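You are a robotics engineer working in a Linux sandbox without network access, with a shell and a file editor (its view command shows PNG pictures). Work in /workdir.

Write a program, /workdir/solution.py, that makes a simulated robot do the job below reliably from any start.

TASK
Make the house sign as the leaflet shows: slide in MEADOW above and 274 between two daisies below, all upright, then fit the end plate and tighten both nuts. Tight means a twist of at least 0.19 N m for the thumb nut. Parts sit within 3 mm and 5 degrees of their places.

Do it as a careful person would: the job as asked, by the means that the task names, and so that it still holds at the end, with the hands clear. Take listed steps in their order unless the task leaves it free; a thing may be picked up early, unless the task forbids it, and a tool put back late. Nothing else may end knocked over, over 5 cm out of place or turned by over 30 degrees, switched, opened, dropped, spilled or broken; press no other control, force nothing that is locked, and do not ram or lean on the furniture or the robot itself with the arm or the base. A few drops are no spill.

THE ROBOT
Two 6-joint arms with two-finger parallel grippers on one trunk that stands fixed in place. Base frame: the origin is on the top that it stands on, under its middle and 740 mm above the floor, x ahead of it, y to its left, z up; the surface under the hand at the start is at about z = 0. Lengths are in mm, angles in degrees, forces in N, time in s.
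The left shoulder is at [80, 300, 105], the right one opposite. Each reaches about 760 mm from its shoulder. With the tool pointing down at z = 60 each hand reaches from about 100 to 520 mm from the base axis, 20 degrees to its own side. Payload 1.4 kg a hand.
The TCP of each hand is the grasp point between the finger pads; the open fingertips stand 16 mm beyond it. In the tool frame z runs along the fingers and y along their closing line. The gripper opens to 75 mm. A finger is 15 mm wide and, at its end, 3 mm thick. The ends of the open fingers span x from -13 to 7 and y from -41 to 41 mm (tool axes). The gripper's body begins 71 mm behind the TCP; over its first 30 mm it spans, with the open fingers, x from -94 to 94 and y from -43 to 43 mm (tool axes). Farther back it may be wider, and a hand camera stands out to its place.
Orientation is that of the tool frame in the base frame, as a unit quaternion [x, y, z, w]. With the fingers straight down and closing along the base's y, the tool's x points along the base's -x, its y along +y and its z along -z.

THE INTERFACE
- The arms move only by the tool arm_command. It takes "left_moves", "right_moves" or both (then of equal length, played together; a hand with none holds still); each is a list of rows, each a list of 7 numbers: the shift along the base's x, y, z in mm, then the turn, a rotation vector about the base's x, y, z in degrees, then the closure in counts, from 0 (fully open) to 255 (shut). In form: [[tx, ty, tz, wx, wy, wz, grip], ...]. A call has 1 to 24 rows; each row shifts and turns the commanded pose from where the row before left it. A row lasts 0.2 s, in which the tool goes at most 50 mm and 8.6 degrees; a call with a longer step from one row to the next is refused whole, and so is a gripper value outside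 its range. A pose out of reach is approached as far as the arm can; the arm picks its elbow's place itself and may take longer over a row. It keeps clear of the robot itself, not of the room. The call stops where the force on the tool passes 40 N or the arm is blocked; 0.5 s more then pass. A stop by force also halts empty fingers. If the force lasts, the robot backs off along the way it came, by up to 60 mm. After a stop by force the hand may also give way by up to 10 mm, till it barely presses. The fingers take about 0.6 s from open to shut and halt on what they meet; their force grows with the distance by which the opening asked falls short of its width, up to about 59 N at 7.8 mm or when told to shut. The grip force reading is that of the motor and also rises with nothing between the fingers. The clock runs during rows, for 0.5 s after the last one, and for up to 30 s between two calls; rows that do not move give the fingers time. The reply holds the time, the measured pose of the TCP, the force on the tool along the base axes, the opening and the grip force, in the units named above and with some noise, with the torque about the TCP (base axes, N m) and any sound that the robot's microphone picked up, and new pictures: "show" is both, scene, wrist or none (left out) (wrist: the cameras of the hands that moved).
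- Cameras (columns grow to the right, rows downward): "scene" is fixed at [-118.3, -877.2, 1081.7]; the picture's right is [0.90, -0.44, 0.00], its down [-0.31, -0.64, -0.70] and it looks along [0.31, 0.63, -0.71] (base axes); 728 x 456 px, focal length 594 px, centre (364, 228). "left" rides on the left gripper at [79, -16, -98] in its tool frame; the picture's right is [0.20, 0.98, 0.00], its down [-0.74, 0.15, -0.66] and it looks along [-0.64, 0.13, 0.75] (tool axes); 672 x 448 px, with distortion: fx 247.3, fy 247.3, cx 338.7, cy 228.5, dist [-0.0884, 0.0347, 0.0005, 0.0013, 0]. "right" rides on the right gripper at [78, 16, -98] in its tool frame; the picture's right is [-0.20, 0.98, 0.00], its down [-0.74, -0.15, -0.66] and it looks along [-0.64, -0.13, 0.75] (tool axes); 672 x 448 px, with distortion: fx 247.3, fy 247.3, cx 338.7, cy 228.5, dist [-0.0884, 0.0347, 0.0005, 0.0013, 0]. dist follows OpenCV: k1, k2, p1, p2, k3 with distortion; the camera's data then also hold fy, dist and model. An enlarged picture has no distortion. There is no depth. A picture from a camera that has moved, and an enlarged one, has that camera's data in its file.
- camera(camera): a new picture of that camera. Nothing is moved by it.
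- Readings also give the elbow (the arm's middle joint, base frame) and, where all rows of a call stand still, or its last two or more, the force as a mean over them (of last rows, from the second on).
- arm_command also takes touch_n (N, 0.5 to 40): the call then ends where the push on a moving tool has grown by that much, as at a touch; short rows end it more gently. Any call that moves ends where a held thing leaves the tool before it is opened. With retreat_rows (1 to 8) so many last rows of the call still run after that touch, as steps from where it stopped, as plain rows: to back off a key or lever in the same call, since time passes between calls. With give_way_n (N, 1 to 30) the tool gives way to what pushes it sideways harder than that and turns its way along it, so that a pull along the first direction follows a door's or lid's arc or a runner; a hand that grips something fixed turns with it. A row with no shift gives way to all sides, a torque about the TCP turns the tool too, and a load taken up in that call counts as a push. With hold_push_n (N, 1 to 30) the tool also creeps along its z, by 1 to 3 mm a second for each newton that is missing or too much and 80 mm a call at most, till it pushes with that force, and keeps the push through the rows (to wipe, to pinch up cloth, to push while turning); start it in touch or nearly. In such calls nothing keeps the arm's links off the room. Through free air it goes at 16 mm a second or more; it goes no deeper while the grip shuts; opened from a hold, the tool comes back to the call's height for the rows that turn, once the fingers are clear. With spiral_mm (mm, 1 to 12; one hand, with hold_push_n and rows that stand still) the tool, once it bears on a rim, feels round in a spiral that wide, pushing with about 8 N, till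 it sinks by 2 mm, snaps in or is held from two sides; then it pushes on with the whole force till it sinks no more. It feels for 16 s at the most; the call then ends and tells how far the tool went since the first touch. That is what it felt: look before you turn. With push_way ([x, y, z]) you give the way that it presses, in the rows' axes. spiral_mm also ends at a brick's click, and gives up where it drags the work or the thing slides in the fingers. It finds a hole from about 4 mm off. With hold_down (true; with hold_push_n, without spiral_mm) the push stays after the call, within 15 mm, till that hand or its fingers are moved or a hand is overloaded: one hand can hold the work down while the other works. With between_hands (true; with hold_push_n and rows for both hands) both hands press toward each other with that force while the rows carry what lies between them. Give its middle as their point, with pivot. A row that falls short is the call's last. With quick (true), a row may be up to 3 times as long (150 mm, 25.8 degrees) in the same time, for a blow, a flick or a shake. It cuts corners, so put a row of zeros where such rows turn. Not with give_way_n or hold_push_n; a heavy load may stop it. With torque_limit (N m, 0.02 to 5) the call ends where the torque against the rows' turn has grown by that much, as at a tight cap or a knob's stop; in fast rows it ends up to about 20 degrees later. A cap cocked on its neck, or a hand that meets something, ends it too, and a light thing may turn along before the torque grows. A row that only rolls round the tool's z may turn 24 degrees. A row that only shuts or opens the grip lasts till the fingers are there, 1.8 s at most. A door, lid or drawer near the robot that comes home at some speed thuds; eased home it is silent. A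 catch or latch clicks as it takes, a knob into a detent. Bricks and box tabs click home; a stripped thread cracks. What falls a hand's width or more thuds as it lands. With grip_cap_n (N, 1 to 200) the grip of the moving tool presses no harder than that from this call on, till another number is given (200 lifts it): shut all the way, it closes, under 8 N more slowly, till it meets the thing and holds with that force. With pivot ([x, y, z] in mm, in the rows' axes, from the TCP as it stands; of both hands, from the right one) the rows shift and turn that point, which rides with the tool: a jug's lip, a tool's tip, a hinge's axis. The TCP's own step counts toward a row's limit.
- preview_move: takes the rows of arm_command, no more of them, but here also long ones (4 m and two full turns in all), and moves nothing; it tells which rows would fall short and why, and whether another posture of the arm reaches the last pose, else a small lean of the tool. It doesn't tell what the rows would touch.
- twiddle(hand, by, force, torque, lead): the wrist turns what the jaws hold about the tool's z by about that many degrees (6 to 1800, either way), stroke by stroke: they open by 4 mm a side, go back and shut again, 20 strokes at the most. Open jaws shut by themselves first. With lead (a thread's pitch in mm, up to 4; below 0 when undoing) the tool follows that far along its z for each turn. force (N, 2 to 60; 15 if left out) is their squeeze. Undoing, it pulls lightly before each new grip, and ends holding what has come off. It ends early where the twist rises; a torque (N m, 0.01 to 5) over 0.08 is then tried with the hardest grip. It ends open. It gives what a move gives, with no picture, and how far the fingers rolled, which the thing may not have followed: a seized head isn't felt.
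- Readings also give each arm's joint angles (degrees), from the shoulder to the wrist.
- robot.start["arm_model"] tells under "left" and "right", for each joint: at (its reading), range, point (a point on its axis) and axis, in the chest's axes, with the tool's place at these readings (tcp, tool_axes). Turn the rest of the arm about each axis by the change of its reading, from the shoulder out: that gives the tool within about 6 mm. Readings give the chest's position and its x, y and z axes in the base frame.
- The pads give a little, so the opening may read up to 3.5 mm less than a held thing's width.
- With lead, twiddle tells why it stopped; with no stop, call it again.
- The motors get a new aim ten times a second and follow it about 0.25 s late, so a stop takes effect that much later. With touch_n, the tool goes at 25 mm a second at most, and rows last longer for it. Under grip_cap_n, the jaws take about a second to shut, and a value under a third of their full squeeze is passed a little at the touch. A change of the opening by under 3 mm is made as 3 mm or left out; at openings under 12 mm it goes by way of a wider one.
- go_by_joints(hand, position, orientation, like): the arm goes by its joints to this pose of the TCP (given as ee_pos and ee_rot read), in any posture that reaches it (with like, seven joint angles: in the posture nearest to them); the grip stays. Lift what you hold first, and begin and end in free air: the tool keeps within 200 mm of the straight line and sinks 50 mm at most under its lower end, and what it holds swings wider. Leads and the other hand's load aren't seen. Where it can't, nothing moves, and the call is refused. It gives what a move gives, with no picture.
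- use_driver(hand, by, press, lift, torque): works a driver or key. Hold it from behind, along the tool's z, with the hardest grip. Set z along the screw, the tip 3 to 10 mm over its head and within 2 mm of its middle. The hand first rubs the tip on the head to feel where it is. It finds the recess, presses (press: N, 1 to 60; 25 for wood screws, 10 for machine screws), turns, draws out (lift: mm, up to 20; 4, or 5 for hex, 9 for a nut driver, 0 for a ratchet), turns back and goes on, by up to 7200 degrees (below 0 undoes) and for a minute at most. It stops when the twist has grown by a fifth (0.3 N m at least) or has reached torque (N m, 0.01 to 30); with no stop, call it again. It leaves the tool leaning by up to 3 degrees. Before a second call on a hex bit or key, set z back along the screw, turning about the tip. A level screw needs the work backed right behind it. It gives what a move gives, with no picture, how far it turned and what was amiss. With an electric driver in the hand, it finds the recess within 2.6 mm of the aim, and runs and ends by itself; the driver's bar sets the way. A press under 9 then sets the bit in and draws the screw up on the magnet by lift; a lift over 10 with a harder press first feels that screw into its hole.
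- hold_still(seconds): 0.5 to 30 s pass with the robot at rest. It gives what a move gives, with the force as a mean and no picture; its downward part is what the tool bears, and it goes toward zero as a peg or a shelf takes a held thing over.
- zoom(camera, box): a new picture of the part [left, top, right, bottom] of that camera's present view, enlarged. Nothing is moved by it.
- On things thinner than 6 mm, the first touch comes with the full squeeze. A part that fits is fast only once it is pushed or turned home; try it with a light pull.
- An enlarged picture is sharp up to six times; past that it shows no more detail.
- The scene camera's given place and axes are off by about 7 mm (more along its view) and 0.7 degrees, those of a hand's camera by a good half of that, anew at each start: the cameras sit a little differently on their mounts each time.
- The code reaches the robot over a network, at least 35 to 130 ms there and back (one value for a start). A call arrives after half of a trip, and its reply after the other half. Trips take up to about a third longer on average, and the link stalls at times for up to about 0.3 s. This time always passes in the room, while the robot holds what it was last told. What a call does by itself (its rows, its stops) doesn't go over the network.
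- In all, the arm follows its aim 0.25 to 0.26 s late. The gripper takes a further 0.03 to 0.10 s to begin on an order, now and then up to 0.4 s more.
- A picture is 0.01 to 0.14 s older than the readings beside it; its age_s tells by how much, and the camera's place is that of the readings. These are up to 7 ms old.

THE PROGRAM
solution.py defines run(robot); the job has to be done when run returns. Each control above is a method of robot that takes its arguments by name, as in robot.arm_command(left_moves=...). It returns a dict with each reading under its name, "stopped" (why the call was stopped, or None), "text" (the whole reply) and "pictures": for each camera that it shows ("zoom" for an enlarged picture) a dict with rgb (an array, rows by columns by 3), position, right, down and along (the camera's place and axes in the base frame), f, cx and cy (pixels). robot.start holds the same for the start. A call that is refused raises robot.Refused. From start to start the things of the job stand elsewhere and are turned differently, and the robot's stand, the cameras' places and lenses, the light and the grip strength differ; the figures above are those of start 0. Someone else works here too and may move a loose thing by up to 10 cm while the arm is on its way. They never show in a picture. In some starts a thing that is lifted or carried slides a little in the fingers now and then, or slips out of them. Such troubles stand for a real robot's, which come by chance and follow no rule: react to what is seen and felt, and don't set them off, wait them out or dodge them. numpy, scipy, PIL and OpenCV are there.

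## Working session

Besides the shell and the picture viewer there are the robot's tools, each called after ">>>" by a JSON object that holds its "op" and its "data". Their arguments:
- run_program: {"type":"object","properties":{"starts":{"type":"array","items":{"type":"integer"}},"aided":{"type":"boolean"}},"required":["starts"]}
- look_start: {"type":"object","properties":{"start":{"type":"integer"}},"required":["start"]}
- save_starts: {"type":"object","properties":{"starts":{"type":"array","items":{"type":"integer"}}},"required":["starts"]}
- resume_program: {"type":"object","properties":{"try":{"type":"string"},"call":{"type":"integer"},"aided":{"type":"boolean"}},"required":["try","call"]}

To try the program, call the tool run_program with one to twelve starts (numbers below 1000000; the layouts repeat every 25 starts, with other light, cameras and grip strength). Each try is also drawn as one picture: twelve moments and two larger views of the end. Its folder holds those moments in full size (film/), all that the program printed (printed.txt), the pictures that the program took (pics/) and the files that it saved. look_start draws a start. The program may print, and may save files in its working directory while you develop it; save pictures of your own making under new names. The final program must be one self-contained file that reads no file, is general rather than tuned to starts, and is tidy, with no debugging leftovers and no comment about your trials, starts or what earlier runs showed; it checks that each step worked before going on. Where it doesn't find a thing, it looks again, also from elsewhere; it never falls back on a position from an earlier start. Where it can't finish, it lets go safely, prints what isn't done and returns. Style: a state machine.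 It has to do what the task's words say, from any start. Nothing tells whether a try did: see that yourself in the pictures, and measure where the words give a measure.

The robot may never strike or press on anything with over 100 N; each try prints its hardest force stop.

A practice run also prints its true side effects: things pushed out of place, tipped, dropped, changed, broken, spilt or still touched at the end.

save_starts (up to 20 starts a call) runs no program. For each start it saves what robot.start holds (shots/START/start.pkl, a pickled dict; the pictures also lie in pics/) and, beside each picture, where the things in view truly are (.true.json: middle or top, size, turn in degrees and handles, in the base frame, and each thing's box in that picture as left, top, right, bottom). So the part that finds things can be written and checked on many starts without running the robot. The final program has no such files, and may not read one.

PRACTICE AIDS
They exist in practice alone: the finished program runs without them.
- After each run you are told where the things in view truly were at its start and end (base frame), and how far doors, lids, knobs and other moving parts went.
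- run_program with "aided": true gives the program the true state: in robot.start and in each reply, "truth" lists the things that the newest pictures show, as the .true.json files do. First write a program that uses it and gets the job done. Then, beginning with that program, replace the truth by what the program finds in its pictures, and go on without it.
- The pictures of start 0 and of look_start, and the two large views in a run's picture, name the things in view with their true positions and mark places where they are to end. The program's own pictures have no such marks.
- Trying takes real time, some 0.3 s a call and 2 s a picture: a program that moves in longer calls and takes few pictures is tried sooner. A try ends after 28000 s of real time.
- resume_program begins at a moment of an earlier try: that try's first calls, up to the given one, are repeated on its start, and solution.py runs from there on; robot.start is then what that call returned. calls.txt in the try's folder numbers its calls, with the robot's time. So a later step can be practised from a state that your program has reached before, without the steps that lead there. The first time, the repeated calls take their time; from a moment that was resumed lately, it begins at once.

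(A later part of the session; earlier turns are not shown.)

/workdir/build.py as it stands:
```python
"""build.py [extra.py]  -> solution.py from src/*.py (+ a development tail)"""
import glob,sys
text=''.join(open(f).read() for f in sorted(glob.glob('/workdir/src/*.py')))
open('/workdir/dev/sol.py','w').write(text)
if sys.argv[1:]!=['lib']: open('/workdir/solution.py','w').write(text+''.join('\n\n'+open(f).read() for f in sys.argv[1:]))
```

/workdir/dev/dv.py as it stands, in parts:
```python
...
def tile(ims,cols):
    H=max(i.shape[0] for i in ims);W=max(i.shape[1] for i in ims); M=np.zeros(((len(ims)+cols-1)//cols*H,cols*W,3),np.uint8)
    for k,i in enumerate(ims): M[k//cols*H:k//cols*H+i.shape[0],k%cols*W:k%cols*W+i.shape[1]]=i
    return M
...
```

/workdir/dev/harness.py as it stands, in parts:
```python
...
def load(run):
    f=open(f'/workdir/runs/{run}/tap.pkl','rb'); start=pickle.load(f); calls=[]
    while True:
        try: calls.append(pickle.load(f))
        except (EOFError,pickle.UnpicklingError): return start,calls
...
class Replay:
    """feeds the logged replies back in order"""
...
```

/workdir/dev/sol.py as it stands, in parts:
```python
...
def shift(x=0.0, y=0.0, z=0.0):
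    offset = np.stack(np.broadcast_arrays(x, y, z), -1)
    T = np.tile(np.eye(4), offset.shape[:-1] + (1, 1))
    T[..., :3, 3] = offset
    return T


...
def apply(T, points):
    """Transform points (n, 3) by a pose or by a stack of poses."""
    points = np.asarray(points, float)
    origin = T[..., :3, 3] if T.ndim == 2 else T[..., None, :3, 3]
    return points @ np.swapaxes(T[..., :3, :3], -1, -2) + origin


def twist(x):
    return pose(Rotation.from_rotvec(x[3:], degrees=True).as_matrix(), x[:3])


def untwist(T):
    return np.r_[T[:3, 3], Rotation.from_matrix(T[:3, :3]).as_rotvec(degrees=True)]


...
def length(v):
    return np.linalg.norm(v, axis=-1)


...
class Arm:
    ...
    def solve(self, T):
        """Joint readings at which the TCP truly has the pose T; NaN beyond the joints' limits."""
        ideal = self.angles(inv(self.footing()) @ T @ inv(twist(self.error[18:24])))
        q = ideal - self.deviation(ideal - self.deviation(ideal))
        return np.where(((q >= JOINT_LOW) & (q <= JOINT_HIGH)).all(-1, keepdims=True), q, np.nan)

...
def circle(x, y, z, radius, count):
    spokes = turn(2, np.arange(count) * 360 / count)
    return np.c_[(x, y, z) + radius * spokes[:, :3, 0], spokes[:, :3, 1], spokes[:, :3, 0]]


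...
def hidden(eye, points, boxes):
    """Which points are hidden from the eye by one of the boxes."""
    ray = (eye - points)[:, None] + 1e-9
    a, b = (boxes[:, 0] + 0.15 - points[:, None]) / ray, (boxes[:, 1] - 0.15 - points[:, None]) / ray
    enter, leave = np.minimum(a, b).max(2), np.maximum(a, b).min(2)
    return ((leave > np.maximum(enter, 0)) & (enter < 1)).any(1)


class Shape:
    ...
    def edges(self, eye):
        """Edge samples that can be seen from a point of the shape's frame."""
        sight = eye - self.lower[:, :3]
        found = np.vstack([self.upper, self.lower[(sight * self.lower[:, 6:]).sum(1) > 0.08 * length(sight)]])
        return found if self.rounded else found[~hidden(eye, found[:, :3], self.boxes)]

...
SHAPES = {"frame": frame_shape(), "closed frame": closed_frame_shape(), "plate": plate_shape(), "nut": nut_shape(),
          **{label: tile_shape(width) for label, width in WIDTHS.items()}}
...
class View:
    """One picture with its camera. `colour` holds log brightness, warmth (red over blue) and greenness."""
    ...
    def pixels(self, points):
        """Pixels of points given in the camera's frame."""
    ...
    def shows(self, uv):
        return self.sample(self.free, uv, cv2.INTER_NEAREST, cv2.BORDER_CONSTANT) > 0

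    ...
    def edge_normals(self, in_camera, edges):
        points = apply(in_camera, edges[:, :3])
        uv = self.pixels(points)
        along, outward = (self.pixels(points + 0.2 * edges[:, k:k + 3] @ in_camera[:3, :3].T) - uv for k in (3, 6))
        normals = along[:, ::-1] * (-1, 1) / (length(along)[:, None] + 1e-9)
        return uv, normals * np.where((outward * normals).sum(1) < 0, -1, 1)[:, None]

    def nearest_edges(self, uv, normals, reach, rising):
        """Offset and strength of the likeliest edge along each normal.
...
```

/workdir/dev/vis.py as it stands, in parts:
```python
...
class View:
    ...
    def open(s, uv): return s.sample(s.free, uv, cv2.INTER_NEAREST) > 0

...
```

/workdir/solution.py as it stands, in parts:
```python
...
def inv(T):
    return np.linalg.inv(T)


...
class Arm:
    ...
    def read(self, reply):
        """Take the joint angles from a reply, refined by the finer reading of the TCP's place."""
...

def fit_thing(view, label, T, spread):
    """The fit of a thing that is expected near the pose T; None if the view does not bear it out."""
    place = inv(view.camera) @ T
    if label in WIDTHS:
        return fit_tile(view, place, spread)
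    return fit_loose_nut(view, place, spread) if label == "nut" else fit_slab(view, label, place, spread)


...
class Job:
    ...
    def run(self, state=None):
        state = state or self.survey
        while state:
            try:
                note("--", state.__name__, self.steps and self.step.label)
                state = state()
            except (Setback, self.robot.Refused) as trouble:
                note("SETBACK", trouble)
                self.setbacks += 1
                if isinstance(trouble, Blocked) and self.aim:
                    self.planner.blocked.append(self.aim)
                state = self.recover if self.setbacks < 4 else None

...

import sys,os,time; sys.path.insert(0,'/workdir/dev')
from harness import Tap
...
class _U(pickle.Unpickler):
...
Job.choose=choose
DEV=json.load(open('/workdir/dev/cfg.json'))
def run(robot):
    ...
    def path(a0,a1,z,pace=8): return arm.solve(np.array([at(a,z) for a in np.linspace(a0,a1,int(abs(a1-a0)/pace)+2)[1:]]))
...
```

```bash
cd /workdir; r=$(ls -d runs/* | tail -1); tail -n +11 $r/log.txt; tail -12 $r/tap.txt | cut -c1-200
```

```text
-- start_nut nut #492 17s
high v002 0.97/59 0.78/169 1.00/24 nut [ 0.3  1.3 60. ] ray [-15.2  -3.8] tilt 0.42 camz 183.52 hold [ 0.4  0.4 -0.6  0.1  0.4 -0. ] fr [1.4 0.7 0.8] [407.0, -48.0, 66.0]/-6.0/1 [-3.9, -2.9, -1.3] 23.70
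stud [131.8  66.4   0. ]
over v003 0.90/54 0.77/161 nut [ 0.9 -0.3 40.5] ray [-1.  -0.9] tilt 0.20 camz 163.65 hold [ 0.   0.  -0.1  0.1  0.1  0. ] fr [0.9 0.4 0.8] [405.0, -48.0, 46.0]/-5.0/1 [-1.5, -0.2, -1.9] 23.70
down [-0.3  1.6 -5.8] 0.27
first lag 0.22 off [-0.7 -0.6 -6.5] j6 0.42 M [-0.05, 0.05, 0.09] F [-1.5, -0.1, -0.8] 22.20 52.10 [405.0, -47.0, 38.0]/-172.0/0
back lag -0.22 off [-0.6  0.5 -8.9] j6 -0.67 M [-0.02, 0.03, -0.04] F [2.1, 2.2, 0.0] 37.40 0.00 [405.0, -47.0, 38.0]/-173.0/0
shut lag 0.18 off [-0.2  0.8 -8.8] j6 -0.27 M [0.03, -0.01, 0.01] F [1.2, 0.9, -0.1] 22.60 20.20 [405.0, -47.0, 38.0]/-172.0/0
fwd lag 0.44 off [-1.9  1.9 -9.8] j6 0.49 M [0.13, -0.11, 0.02] F [2.4, 1.4, 0.4] 22.60 20.00 [405.0, -47.0, 38.0]/10.0/0
back lag -0.14 off [-0.5  0.  -9. ] j6 -0.50 M [-0.04, 0.06, -0.02] F [3.8, 2.5, -0.2] 36.60 0.10 [405.0, -47.0, 38.0]/10.0/0
shut lag 0.10 off [ 0.1  0.3 -8.5] j6 -0.20 M [0.0, -0.02, -0.03] F [0.9, 0.5, -0.4] 22.60 20.10 [404.0, -47.0, 38.0]/9.0/0
fwd lag 0.56 off [-2.2  2.3 -9.3] j6 0.52 M [-0.02, 0.11, 0.05] F [2.9, 3.0, 0.4] 22.60 19.80 [404.0, -47.0, 37.0]/-170.0/0
back lag 0.04 off [-0.4  0.4 -8.7] j6 -0.34 M [0.01, 0.05, -0.02] F [2.9, 1.8, 0.5] 36.60 0.10 [404.0, -47.0, 37.0]/-170.0/0
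shut lag 0.24 off [-0.2  0.3 -8.4] j6 -0.13 M [0.0, -0.01, -0.02] F [1.9, 0.4, 0.2] 22.60 20.40 [404.0, -47.0, 37.0]/-170.0/0
fwd lag 0.54 off [-2.7  1.8 -9.8] j6 0.51 M [0.0, 0.07, 0.09] F [-1.8, 0.0, -0.1] 22.60 20.20 [404.0, -47.0, 37.0]/10.0/0
back lag -0.02 off [-1.1  0.  -9.3] j6 -0.44 M [0.0, -0.04, -0.01] F [0.2, 0.7, 0.6] 36.60 0.10 [404.0, -47.0, 37.0]/10.0/0
shut lag 0.27 off [-0.6  0.4 -8.7] j6 -0.16 M [-0.01, -0.01, -0.03] F [1.7, 0.7, 0.2] 22.60 20.50 [404.0, -47.0, 37.0]/10.0/0
fwd lag 0.16 off [-2.1  2.  -9.9] j6 0.16 M [-0.1, 0.15, 0.08] F [4.0, 2.8, 0.5] 22.60 20.80 [404.0, -47.0, 36.0]/-170.0/0
back lag -0.10 off [ 0.4  0.3 -9.2] j6 -0.49 M [-0.01, 0.04, 0.02] F [1.8, 1.5, 0.6] 36.60 0.00 [404.0, -47.0, 36.0]/-170.0/0
shut lag 0.28 off [-0.1  0.  -9.1] j6 -0.10 M [0.0, -0.05, -0.03] F [1.0, 0.5, 0.5] 22.60 19.90 [404.0, -47.0, 36.0]/-170.0/0
fwd lag 0.23 off [ -2.9   1.8 -10.5] j6 0.27 M [-0.07, 0.05, 0.07] F [-2.2, 1.4, 0.4] 22.60 19.90 [404.0, -47.0, 36.0]/10.0/0
back lag 0.01 off [-0.6 -0.9 -9. ] j6 -0.22 M [0.01, 0.01, 0.01] F [-0.4, -0.2, 0.5] 36.60 0.10 [404.0, -47.0, 36.0]/10.0/0
shut lag 0.18 off [-0.1 -0.1 -8.9] j6 -0.12 M [-0.02, 0.01, -0.01] F [1.4, 0.5, -0.4] 22.60 20.40 [404.0, -47.0, 36.0]/10.0/0
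fwd lag 0.32 off [ -2.7   1.9 -10.3] j6 0.33 M [0.08, -0.16, 0.03] F [0.2, 1.2, -0.2] 22.60 20.80 [404.0, -47.0, 35.0]/-170.0/0
back lag 0.15 off [-0.7  0.  -8.9] j6 -0.25 M [0.05, 0.04, -0.05] F [2.4, 1.9, 0.2] 36.60 0.00 [404.0, -47.0, 35.0]/-170.0/0
shut lag 0.35 off [-0.4  0.3 -9.2] j6 -0.06 M [0.0, -0.02, -0.02] F [0.7, -0.8, -0.4] 22.60 20.60 [404.0, -47.0, 35.0]/-170.0/0
fwd lag 0.60 off [ -2.5   1.9 -10.1] j6 0.58 M [0.02, 0.09, 0.06] F [2.9, 2.4, 0.1] 22.60 20.40 [404.0, -47.0, 35.0]/10.0/0
back lag -0.02 off [ 0.9 -0.3 -9.1] j6 -0.21 M [0.0, 0.03, -0.02] F [2.7, 2.8, 0.9] 36.60 0.10 [404.0, -47.0, 35.0]/10.0/0
shut lag 0.27 off [ 0.2 -0.2 -9. ] j6 -0.00 M [-0.02, -0.04, 0.0] F [0.4, -0.1, 0.4] 22.60 20.50 [404.0, -47.0, 35.0]/10.0/0
fwd lag 0.41 off [ -2.7   2.4 -10.2] j6 0.36 M [0.13, -0.14, 0.08] F [-1.7, 0.8, -1.3] 22.60 20.10 [404.0, -47.0, 34.0]/-170.0/0
back lag 0.05 off [ 0.1  0.6 -8.7] j6 -0.20 M [-0.01, -0.01, -0.02] F [-0.6, -0.3, -1.0] 36.60 0.00 [404.0, -47.0, 34.0]/-170.0/0
shut lag 0.13 off [-0.4  0.1 -8.2] j6 -0.20 M [-0.02, 0.03, 0.0] F [0.2, 0.4, 0.0] 22.60 19.90 [404.0, -47.0, 34.0]/-170.0/0
fwd lag 0.68 off [-2.8  1.8 -9.2] j6 0.62 M [0.07, -0.14, 0.02] F [-0.1, 1.7, -0.7] 22.60 19.90 [404.0, -47.0, 34.0]/10.0/0
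back lag 0.04 off [ 0.3  0.3 -8.7] j6 -0.27 M [0.0, -0.01, -0.02] F [2.8, 2.2, 0.5] 36.60 0.00 [404.0, -47.0, 34.0]/10.0/0
shut lag 0.38 off [-0.6  0.6 -8.4] j6 -0.07 M [0.0, -0.05, -0.02] F [0.2, 1.3, 0.7] 22.60 20.20 [404.0, -47.0, 34.0]/10.0/0
fwd lag 0.58 off [-2.   1.4 -9.8] j6 0.68 M [0.04, -0.12, 0.05] F [-0.2, 1.7, 0.5] 22.60 20.40 [404.0, -47.0, 33.0]/-170.0/0
back lag 0.03 off [ 0.3 -0.9 -8.6] j6 -0.21 M [-0.01, 0.0, -0.02] F [2.7, 2.0, -0.1] 36.60 0.00 [404.0, -47.0, 33.0]/-170.0/0
shut lag 0.24 off [ 0.2 -0.9 -8.7] j6 -0.00 M [0.05, -0.03, -0.06] F [0.0, -0.5, 0.0] 22.60 20.40 [404.0, -47.0, 33.0]/-170.0/0
fwd lag 0.39 off [-3.   2.7 -9.9] j6 0.35 M [-0.07, 0.15, 0.04] F [2.7, 2.9, 0.2] 22.60 19.70 [404.0, -47.0, 33.0]/10.0/0
back lag -0.20 off [-0.5  0.4 -8.5] j6 -0.61 M [-0.01, 0.03, -0.03] F [2.7, 2.3, 0.1] 36.60 0.10 [404.0, -47.0, 33.0]/10.0/0
shut lag 0.14 off [-0.5  0.1 -9.2] j6 -0.21 M [0.01, -0.02, -0.03] F [-1.0, -1.0, -0.8] 22.60 19.90 [404.0, -47.0, 33.0]/10.0/0
fwd lag 1.18 off [-2.5  0.7 -9.6] j6 1.12 M [0.04, -0.06, 0.15] F [-1.6, 0.3, 0.4] 24.10 22.80 [404.0, -47.0, 32.0]/-13.0/0
back lag 0.19 off [-1.   0.6 -9.1] j6 -0.23 M [0.03, 0.01, -0.02] F [-1.9, -0.8, 0.4] 37.00 0.10 [404.0, -47.0, 32.0]/-13.0/0
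shut lag 0.38 off [-0.6  0.4 -8.9] j6 -0.02 M [0.03, -0.04, -0.02] F [-0.3, -0.1, -0.2] 24.10 17.00 [404.0, -47.0, 32.0]/-13.0/0
fwd lag 1.50 off [-2.2  0.3 -9.8] j6 1.49 M [0.07, -0.09, 0.15] F [-0.6, -0.1, 0.4] 24.10 23.10 [404.0, -47.0, 32.0]/-13.0/0
back lag 0.17 off [-0.1  0.2 -9.2] j6 -0.16 M [0.01, -0.04, -0.01] F [-0.4, 1.6, -0.3] 37.00 0.00 [404.0, -47.0, 32.0]/-13.0/0
shut lag 0.28 off [-0.6  0.2 -9.6] j6 -0.17 M [-0.02, -0.05, -0.01] F [0.6, -0.4, -0.2] 24.10 16.50 [404.0, -47.0, 32.0]/-13.0/0
fwd lag 1.25 off [-1.9  0.4 -9.7] j6 1.28 M [0.04, 0.05, 0.16] F [3.3, 2.6, 0.2] 24.10 22.90 [404.0, -47.0, 32.0]/-14.0/0
600 arm_command {'right_moves': 1, 'grip_cap_n': 20} t=950.0 real=1.4 stop=None right joints allow a turn about the tool's z of: [200.0, -30.0]
601 camera {'camera': 'scene'} t=None real=0.6 stop=None taken
602 arm_command {'right_moves': 24, 'torque_limit': 0.35} t=957.5 real=10.3 stop=None right joints allow a turn about the tool's z of: [20.0, -210.0]
603 camera {'camera': 'scene'} t=None real=0.6 stop=None taken
604 arm_command {'right_moves': 1} t=958.5 real=0.9 stop=None right joints allow a turn about the tool's z of: [20.0, -210.0]
605 arm_command {'right_moves': 24} t=964.0 real=2.3 stop=None right joints allow a turn about the tool's z of: [200.0, -40.0]
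606 arm_command {'right_moves': 1} t=964.8 real=0.4 stop=None right joints allow a turn about the tool's z of: [200.0, -30.0]
607 camera {'camera': 'scene'} t=None real=0.5 stop=None taken
608 arm_command {'right_moves': 1, 'grip_cap_n': 20} t=966.5 real=1.7 stop=None right joints allow a turn about the tool's z of: [200.0, -30.0]
609 camera {'camera': 'scene'} t=None real=0.6 stop=None taken
610 arm_command {'right_moves': 24, 'torque_limit': 0.35} t=974.1 real=10.6 stop=None right joints allow a turn about the tool's z of: [20.0, -210.0]
611 camera {'camera': 'scene'} t=None real=0.7 stop=None taken
```

```bash
cd /workdir
cat > dev/g20.py <<'E'
"""replay runs with their own program and dump the frame views"""
import sys,os,pickle,runpy; sys.path.insert(0,'/workdir/dev')
from harness import Replay
import numpy as np
run=sys.argv[1]; os.makedirs('/workdir/tmp/rp',exist_ok=True); os.chdir('/workdir/tmp/rp')
src=open(f'/workdir/runs/{run}/solution.py').read()
src=src.replace("DEV=json.load(open('/workdir/dev/cfg.json'))","DEV={}")
g={'__name__':'m'}; exec(src,g); out=[]
g['Job'].choose=g.get('_choose',g['Job'].choose)
vi=g['View'].__init__
def _vi(s,p,e): vi(s,p,e); s.pic=p
g['View'].__init__=_vi
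ft=g['fit_thing']
def fit_thing(view,label,T,spread):
    f=ft(view,label,T,spread)
    if label=='frame' and spread[0]==5 and f: out.append(dict(pic=view.pic,free=view.free.copy(),T=f.in_camera,expected=np.linalg.inv(view.camera)@T))
    return f
g['fit_thing']=fit_thing
try: g['run'](Replay(run))
except SystemExit as e: print(e)
pickle.dump(out,open(f'/workdir/tmp/frames_{run}.pkl','wb')); print(len(out))
E
(time python dev/g20.py 014_start13) 2>&1 | tail -5 & (time python dev/g20.py 015_start18) 2>&1 | tail -5; wait
```

```text
FileNotFoundError: [Errno 2] No such file or directory: '/workdir/runs/014_start13/tap.pkl'

real	0m0.827s
user	0m0.624s
sys	0m0.099s
24

real	1m36.750s
user	1m53.938s
sys	0m3.494s
```

```bash
cd /workdir; ls runs/007_start17 runs/007_start42 runs/014_start13 | head -40; python build.py lib; cat > dev/g21.py <<'E'
import sys,pickle; sys.path.insert(0,'/workdir/dev')
from sol import *
V=pickle.load(open('/workdir/tmp/frames_015_start18.pkl','rb'))
ims=[]
for k in (1,13):
    v=V[k]; view=View(v['pic'],None); im=cv2.resize(np.asarray(v['pic']['rgb'])[:,:,::-1],None,fx=2.2,fy=2.2,interpolation=cv2.INTER_CUBIC)
    im=(255*(im/255.)**0.6).astype(np.uint8)
    e=SHAPES['frame'].edges(inv(v['T'])[:3,3])
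    for p in view.pixels(apply(v['T'],e[:,:3])): cv2.circle(im,tuple(int(x) for x in ((p+.5)*2.2-.5)*8),8,(0,255,0),-1,cv2.LINE_AA,3)
    cv2.imwrite(f'/workdir/tmp/f{k}.png',im); print(inv(v['T'])[:3,3])
E
python dev/g21.py
```

```text
runs/007_start17:
calls.txt
film
film.png
log.pkl
pics
printed.txt
solution.py

runs/007_start42:
calls.txt
film
film.png
log.pkl
pics
printed.txt
solution.py

runs/014_start13:
calls.txt
dbg
film
film.png
log.txt
pics
printed.txt
solution.py
[112.70360736 -46.49126161 172.15291255]
[ 113.75249761 -140.01507105  150.95779767]
```

View /workdir/tmp/f1.png

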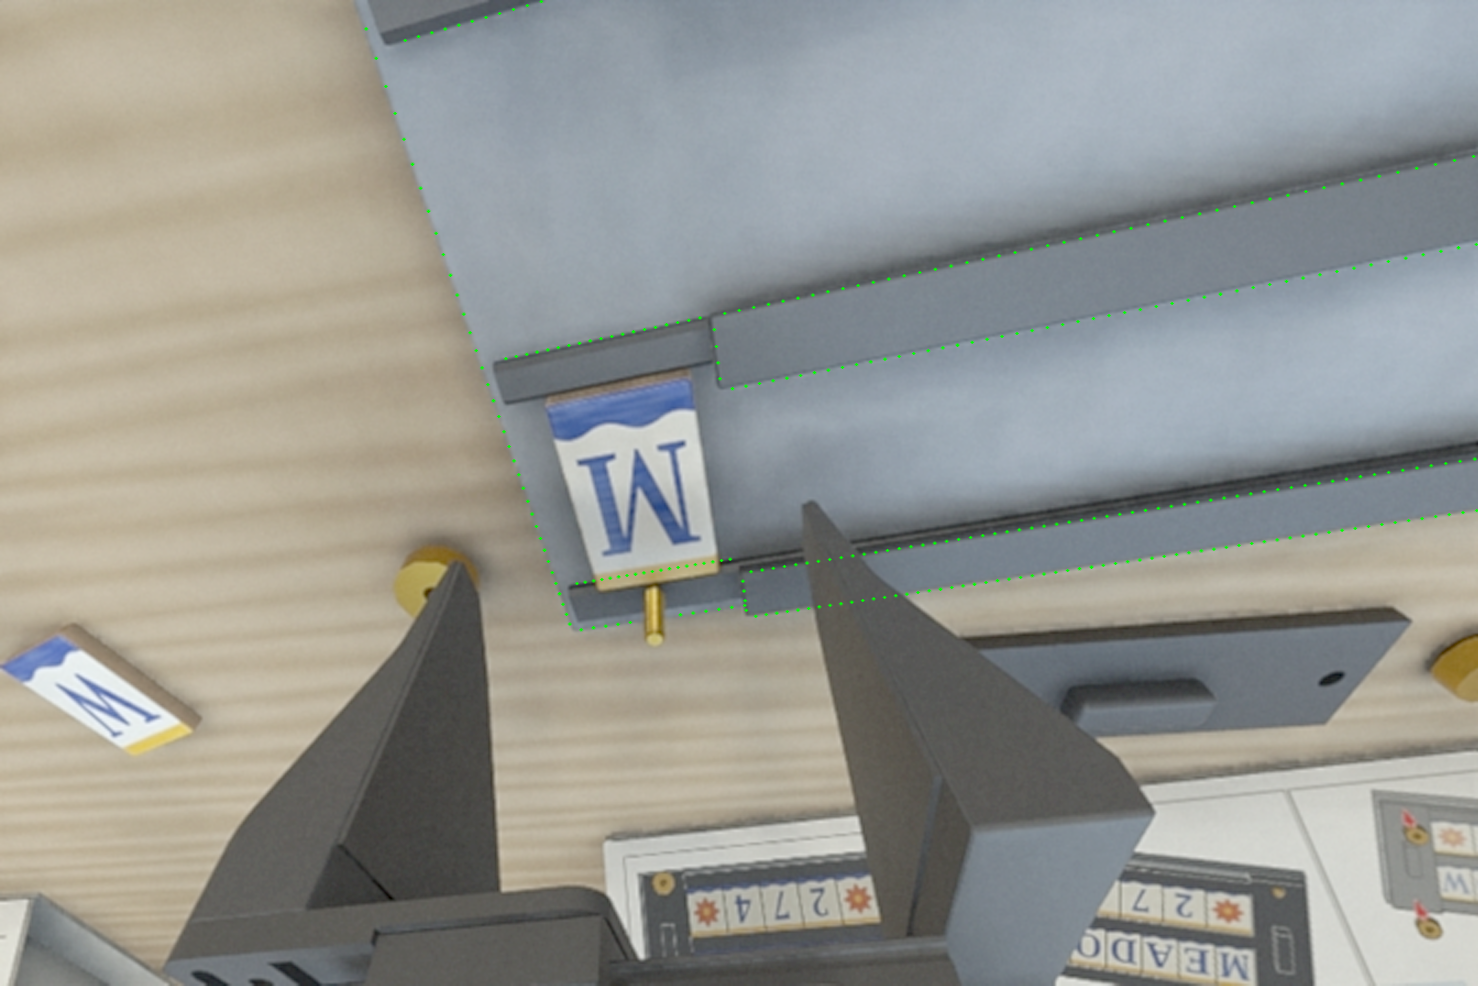

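```bash
cd /workdir; python - <<'E'
import pickle
for r in ('007_start17',):
    L=pickle.load(open(f'/workdir/runs/{r}/log.pkl','rb'))
    print(type(L), len(L)); x=L[1] if isinstance(L,list) else None
    def show(x,d=0):
        if isinstance(x,dict): return {k:show(v,d+1) for k,v in x.items()} if d<3 else 'dict'
        if isinstance(x,(list,tuple)) and len(x)<5 and d<2: return [show(v,d+1) for v in x]
        return getattr(x,'shape',type(x).__name__)
    print(str(show(x if x is not None else L))[:1500])
E
ls dev | tr '\n' ' '; ls tmp | tr '\n' ' ' | cut -c1-900; grep -n "camera\|zoom" runs/007_start17/solution.py | tail -8
```

```text
<class 'dict'> 2
{'start': {'stopped': 'NoneType', 'text': 'str', 'time_s': 'float', 'left_ee_pos': 'list', 'left_ee_rot': 'list', 'left_wrist_force': 'list', 'left_moment': 'list', 'left_finger_gap': 'float', 'left_grasp_force': 'float', 'left_joint angles': 'list', 'left_elbow': 'list', 'right_ee_pos': 'list', 'right_ee_rot': 'list', 'right_wrist_force': 'list', 'right_moment': 'list', 'right_finger_gap': 'float', 'right_grasp_force': 'float', 'right_joint angles': 'list', 'right_elbow': 'list', 'chest position': 'list', 'chest axes': 'list', 'pictures': {'scene': 'dict', 'right': 'dict', 'left': 'dict'}, 'arm_model': {'left': 'dict', 'right': 'dict'}}, 'log': 'list'}
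__pycache__ base.py cfg.json dv.py fm.py g1.py g10.py g11.py g2.py g20.py g21.py g3.py g4.py g5.py g6.py g7.py g8.py g9.py geo1.py harness.py kin.py lay.py mont.py sol.py t1.py t2.py t3.py t4.py t5.py t6.py t7.py tail.py vis.py x1.py x2.py x20.py x21.py x3.py a.png b.png cal.pkl cal_012_start1.pkl cal_012_start10.pkl cal_013_start0.pkl cal_013_start12.pkl cal_013_start20.pkl cal_013_start37.pkl cal_013_start4.pkl cal_013_start7.pkl f1.png f13.png fits_012_start1.pkl fits_012_start10.pkl fits_013_start0.pkl fits_013_start12.pkl fits_013_start20.pkl fits_013_start37.pkl fits_013_start4.pkl fits_013_start7.pkl frames_015_start18.pkl left.png m.png m0.png m1.png m2.png m3.png m4.png patches.pkl right.png rp 
31:        p=zoomat(d,'right',[260,30,150],220,'fingers')
```

```bash
cd /workdir; cat > dev/g22.py <<'E'
import sys,pickle; sys.path.insert(0,'/workdir/dev')
from sol import *
np.set_printoptions(precision=2,suppress=True,linewidth=170)
V=[v for r in sys.argv[1:] for v in pickle.load(open(f'/workdir/tmp/frames_{r}.pkl','rb'))]
P0=dict(r=3.,yc=8.,yi=59.,yo=75.,lipz=26.,lipx=105.,rc=5.,ri=62.,ro=75.,rx=156.,railz=18.,cham=1.5,px=-106.,pz=26.,sx=131.,sy=67.5,sz=36.8,sr=3.)
names=list(P0); p=np.array(list(P0.values()))
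def seg(a,b,out,n):
    a,b=np.array(a,float),np.array(b,float); pts=a+(np.arange(n)[:,None]+.5)/n*(b-a)
    return np.c_[pts,np.tile(np.r_[(b-a)/length(b-a),out],(n,1))]
def model(p,eye):
    d=dict(zip(names,p)); G={}; r=d['r']
    for nm,o,t,h,l in (('+x',X,Y,160,76),('-x',-X,Y,160,76),('+y',Y,X,80,156),('-y',-Y,X,80,156)):
        near=eye@o>h; c=(h-r)*o+(r if near else 14-r)*Z; s=eye-c; n=(s@Z)*o-(s@o)*Z; n/=length(n)
        G['slab'+nm+('N' if near else 'F')]=seg(c+r*n-l*t,c+r*n+l*t,o,l//2)
    for k in (1,-1):
        for nm,y,o in (('lipc',d['yc'],1),('lipi',d['yi'],-1),('lipo',d['yo'],1)):
            G[nm+('N' if (eye[1]-k*y)*o*k>0 else 'F')+str(k)]=seg((-104,k*y,d['lipz']),(103,k*y,d['lipz']),o*k*Y,60)
        G['lipend'+str(k)]=seg((d['lipx'],k*60,d['lipz']),(d['lipx'],k*74,d['lipz']),X,6)
        for nm,y,o in (('railc',d['rc'],1),('raili',d['ri'],-1),('railo',d['ro'],1)):
            if (eye[1]-k*y)*o*k>8: G[nm+'N'+str(k)]=seg((107,k*y,14),(155,k*y,14),o*k*Y,18)
            elif (eye[1]-k*y)*o*k<-8: z=d['railz']-(d['cham'] if nm!='railo' else 0); G[nm+'F'+str(k)]=seg((107,k*y,z),(155,k*y,z),o*k*Y,18)
        G['railend'+str(k)]=seg((d['rx'],k*64,d['railz']),(d['rx'],k*74,d['railz']),X,5)
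        G['fixed'+str(k)]=seg((d['px'],k*10,d['pz']),(d['px'],k*57,d['pz']),X,15)
        c=np.array([d['sx'],k*d['sy'],0]); e=eye-c; side=np.cross(Z,e)/length(e[:2]); R=d['sr']
        G['stud'+str(k)]=np.vstack([seg(c+R*j*side+22*Z,c+R*j*side+36*Z,j*side,8) for j in (1,-1)])
        sh=circle(c[0],c[1],d['sz'],R,24); e0=eye-np.array([131,k*67.5,0]); G['studtop'+str(k)]=sh[sh[:,6:]@e0<-0.3*length(e0[:2])]
    G['lipend0']=seg((d['lipx'],-7,d['lipz']),(d['lipx'],7,d['lipz']),X,6)
    G['railend0']=seg((d['rx'],-3,d['railz']),(d['rx'],3,d['railz']),X,3)
    return G
views=[]
for v in V:
    w=View(v['pic'],None); w.free=v['free']; views.append(w)
Ts=[v['T'].copy() for v in V]; boxes=SHAPES['frame'].boxes.copy(); boxes[:,0]+=0.6; boxes[:,1]-=0.6; boxes[0]+=[[2,2,0],[-2,-2,0]]; boxes=np.array([b for b in boxes if not (b[0,0]>120 and b[1,2]>30)])
for it in range(7):
    n=len(p); A=np.diag(np.ones(n)/1.5**2); b=A@(np.array(list(P0.values()))-p); Ks=[]; stats={}
    for w,T in zip(views,Ts):
        eye=inv(T)[:3,3]; G=model(p,eye); E=np.vstack(list(G.values())); grp=np.concatenate([[k]*len(e) for k,e in G.items()])
        uv,nr=w.edge_normals(T,E); ok=w.shows(uv[:,None])[:,0]&~hidden(eye,E[:,:3],boxes)
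        off,st=w.nearest_edges(uv,nr,2.0,None); ok&=st>0.03
        J=np.zeros((len(E),n+6))
        for j in range(n):
            q=p.copy(); q[j]+=.01; G2=model(q,eye)
            if list(G2)==list(G): J[:,j]=((w.pixels(apply(T,np.vstack(list(G2.values()))[:,:3]))-uv)*nr).sum(1)/.01
        for j in range(6): J[:,n+j]=((w.pixels(apply(T@twist(.01*np.eye(6)[j]),E[:,:3]))-uv)*nr).sum(1)/.01
        wt=ok*np.clip((st-.02)/.08,0,1)/(1+(off/.5)**2)**2
        N=J.T@(J*wt[:,None]); g=J.T@(wt*off); N[n:,n:]+=np.diag([.01,.01,.01,4,4,.1])
        K=np.linalg.solve(N[n:,n:],np.c_[N[n:,:n],g[n:]]); A+=N[:n,:n]-N[:n,n:]@K[:,:n]; b+=g[:n]-N[:n,n:]@K[:,n]; Ks.append(K)
        vis=w.shows(uv[:,None])[:,0]&~hidden(eye,E[:,:3],boxes)
        for k in G: stats.setdefault(k.rstrip('-10'),[]).append(np.c_[off,st][(grp==k)&vis])
    s=np.linalg.solve(A,b); p=p+s
    Ts=[T@twist(K[:,n]-K[:,:n]@s) for T,K in zip(Ts,Ks)]
print({k:f'{x:.2f}±{e:.2f}' for k,x,e in zip(names,p,np.sqrt(np.diag(inv(A))))})
for k,x in stats.items():
    x=np.vstack(x)
    if len(x): g=x[x[:,1]>.03]; print(k,len(x),f'{len(g)/len(x):.2f}',np.percentile(g[:,0],[16,50,84]) if len(g) else '',f'{np.median(x[:,1]):.2f}')
for v,T in list(zip(V,Ts))[::2]: print(untwist(inv(v['T'])@T@shift(131,0,14))[:3]-[131,0,14],untwist(inv(v['expected'])@T@shift(131,0,14))-[131,0,14,0,0,0])
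E
python dev/g22.py 015_start18
```

```text
{'r': '3.88±0.27', 'yc': '7.61±0.02', 'yi': '58.62±0.06', 'yo': '74.13±0.08', 'lipz': '25.44±0.09', 'lipx': '105.38±0.07', 'rc': '4.97±0.04', 'ri': '61.41±0.10', 'ro': '74.14±0.07', 'rx': '156.28±0.06', 'railz': '16.77±0.10', 'cham': '0.59±0.11', 'px': '-105.79±1.06', 'pz': '24.67±0.59', 'sx': '131.20±0.05', 'sy': '67.33±0.12', 'sz': '36.35±0.13', 'sr': '2.88±0.03'}
slab+xF 621 0.99 [-0.26  0.11  0.78] 0.14
slab+yF 140 0.96 [-0.83 -0.14  0.2 ] 0.33
lipcF 1101 0.97 [-0.19 -0.01  0.29] 0.28
lipiN 1032 0.99 [-0.26 -0.14  0.05] 0.32
lipoF 983 0.99 [-0.19 -0.09  0.04] 0.37
lipend 254 0.98 [-0.34  0.12  0.72] 0.23
railcF 216 0.92 [-0.14 -0.07  0.1 ] 0.24
railiN 188 0.98 [-0.22 -0.12  0.06] 0.50
railoF 280 0.95 [-0.16 -0.04  0.17] 0.38
railend 178 0.96 [-0.14  0.03  0.18] 0.25
fixed 200 1.00 [-0.21  0.01  0.4 ] 0.38
stud 356 1.00 [-0.23  0.02  0.28] 0.31
studtop 207 1.00 [-0.69  0.03  0.76] 0.39
lipcN 1087 1.00 [-0.14  0.01  0.25] 0.25
railcN 216 1.00 [-0.07  0.01  0.18] 0.36
lipiF 600 0.96 [-0.05  0.11  0.25] 0.24
railiF 92 0.99 [-0.07  0.03  0.19] 0.20
slab-yN 571 0.99 [-0.24  0.05  0.38] 0.06
lipoN 456 1.00 [-1.93 -1.15  0.56] 0.16
railoN 216 1.00 [-0.09  0.02  0.09] 0.35
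[0.38 0.29 1.45] [-0.33 -0.25  1.3  -0.85  0.46 -0.18]
[ 0.21 -0.57  2.18] [ 1.78  0.5   1.35 -0.33  0.4  -0.42]
[-0.76 -2.29  3.6 ] [-2.39 -6.74  0.43 -0.39 -0.53 -1.16]
[ 0.05 -1.63  1.97] [ 1.7   0.04  0.99 -0.01  0.11 -0.38]
[ 0.18 -0.8   2.12] [ 0.34 -0.8   1.03 -0.23 -0.09 -0.01]
[-0.09 -0.94  3.2 ] [-0.95 -1.53  2.66 -0.6   0.28  0.17]
[-0.14 -1.06  1.51] [-0.82 -1.7   2.43 -0.01  0.22  0.17]
[ 0.23 -0.6   1.17] [-1.62  0.82  0.7  -0.07  0.08  0.42]
[ 0.26 -0.59  1.3 ] [ 0.8  -1.83  0.79 -0.02 -0.    0.03]
[ 0.19 -0.3   0.64] [ 0.58  0.03  1.78 -0.03  0.21 -0.22]
[ 0.22 -1.14  1.56] [-0.69  0.43  1.35  0.13  0.01  0.19]
[ 0.25 -0.54  1.36] [ 0.77 -1.3   2.16 -0.02 -0.16  0.07]
```

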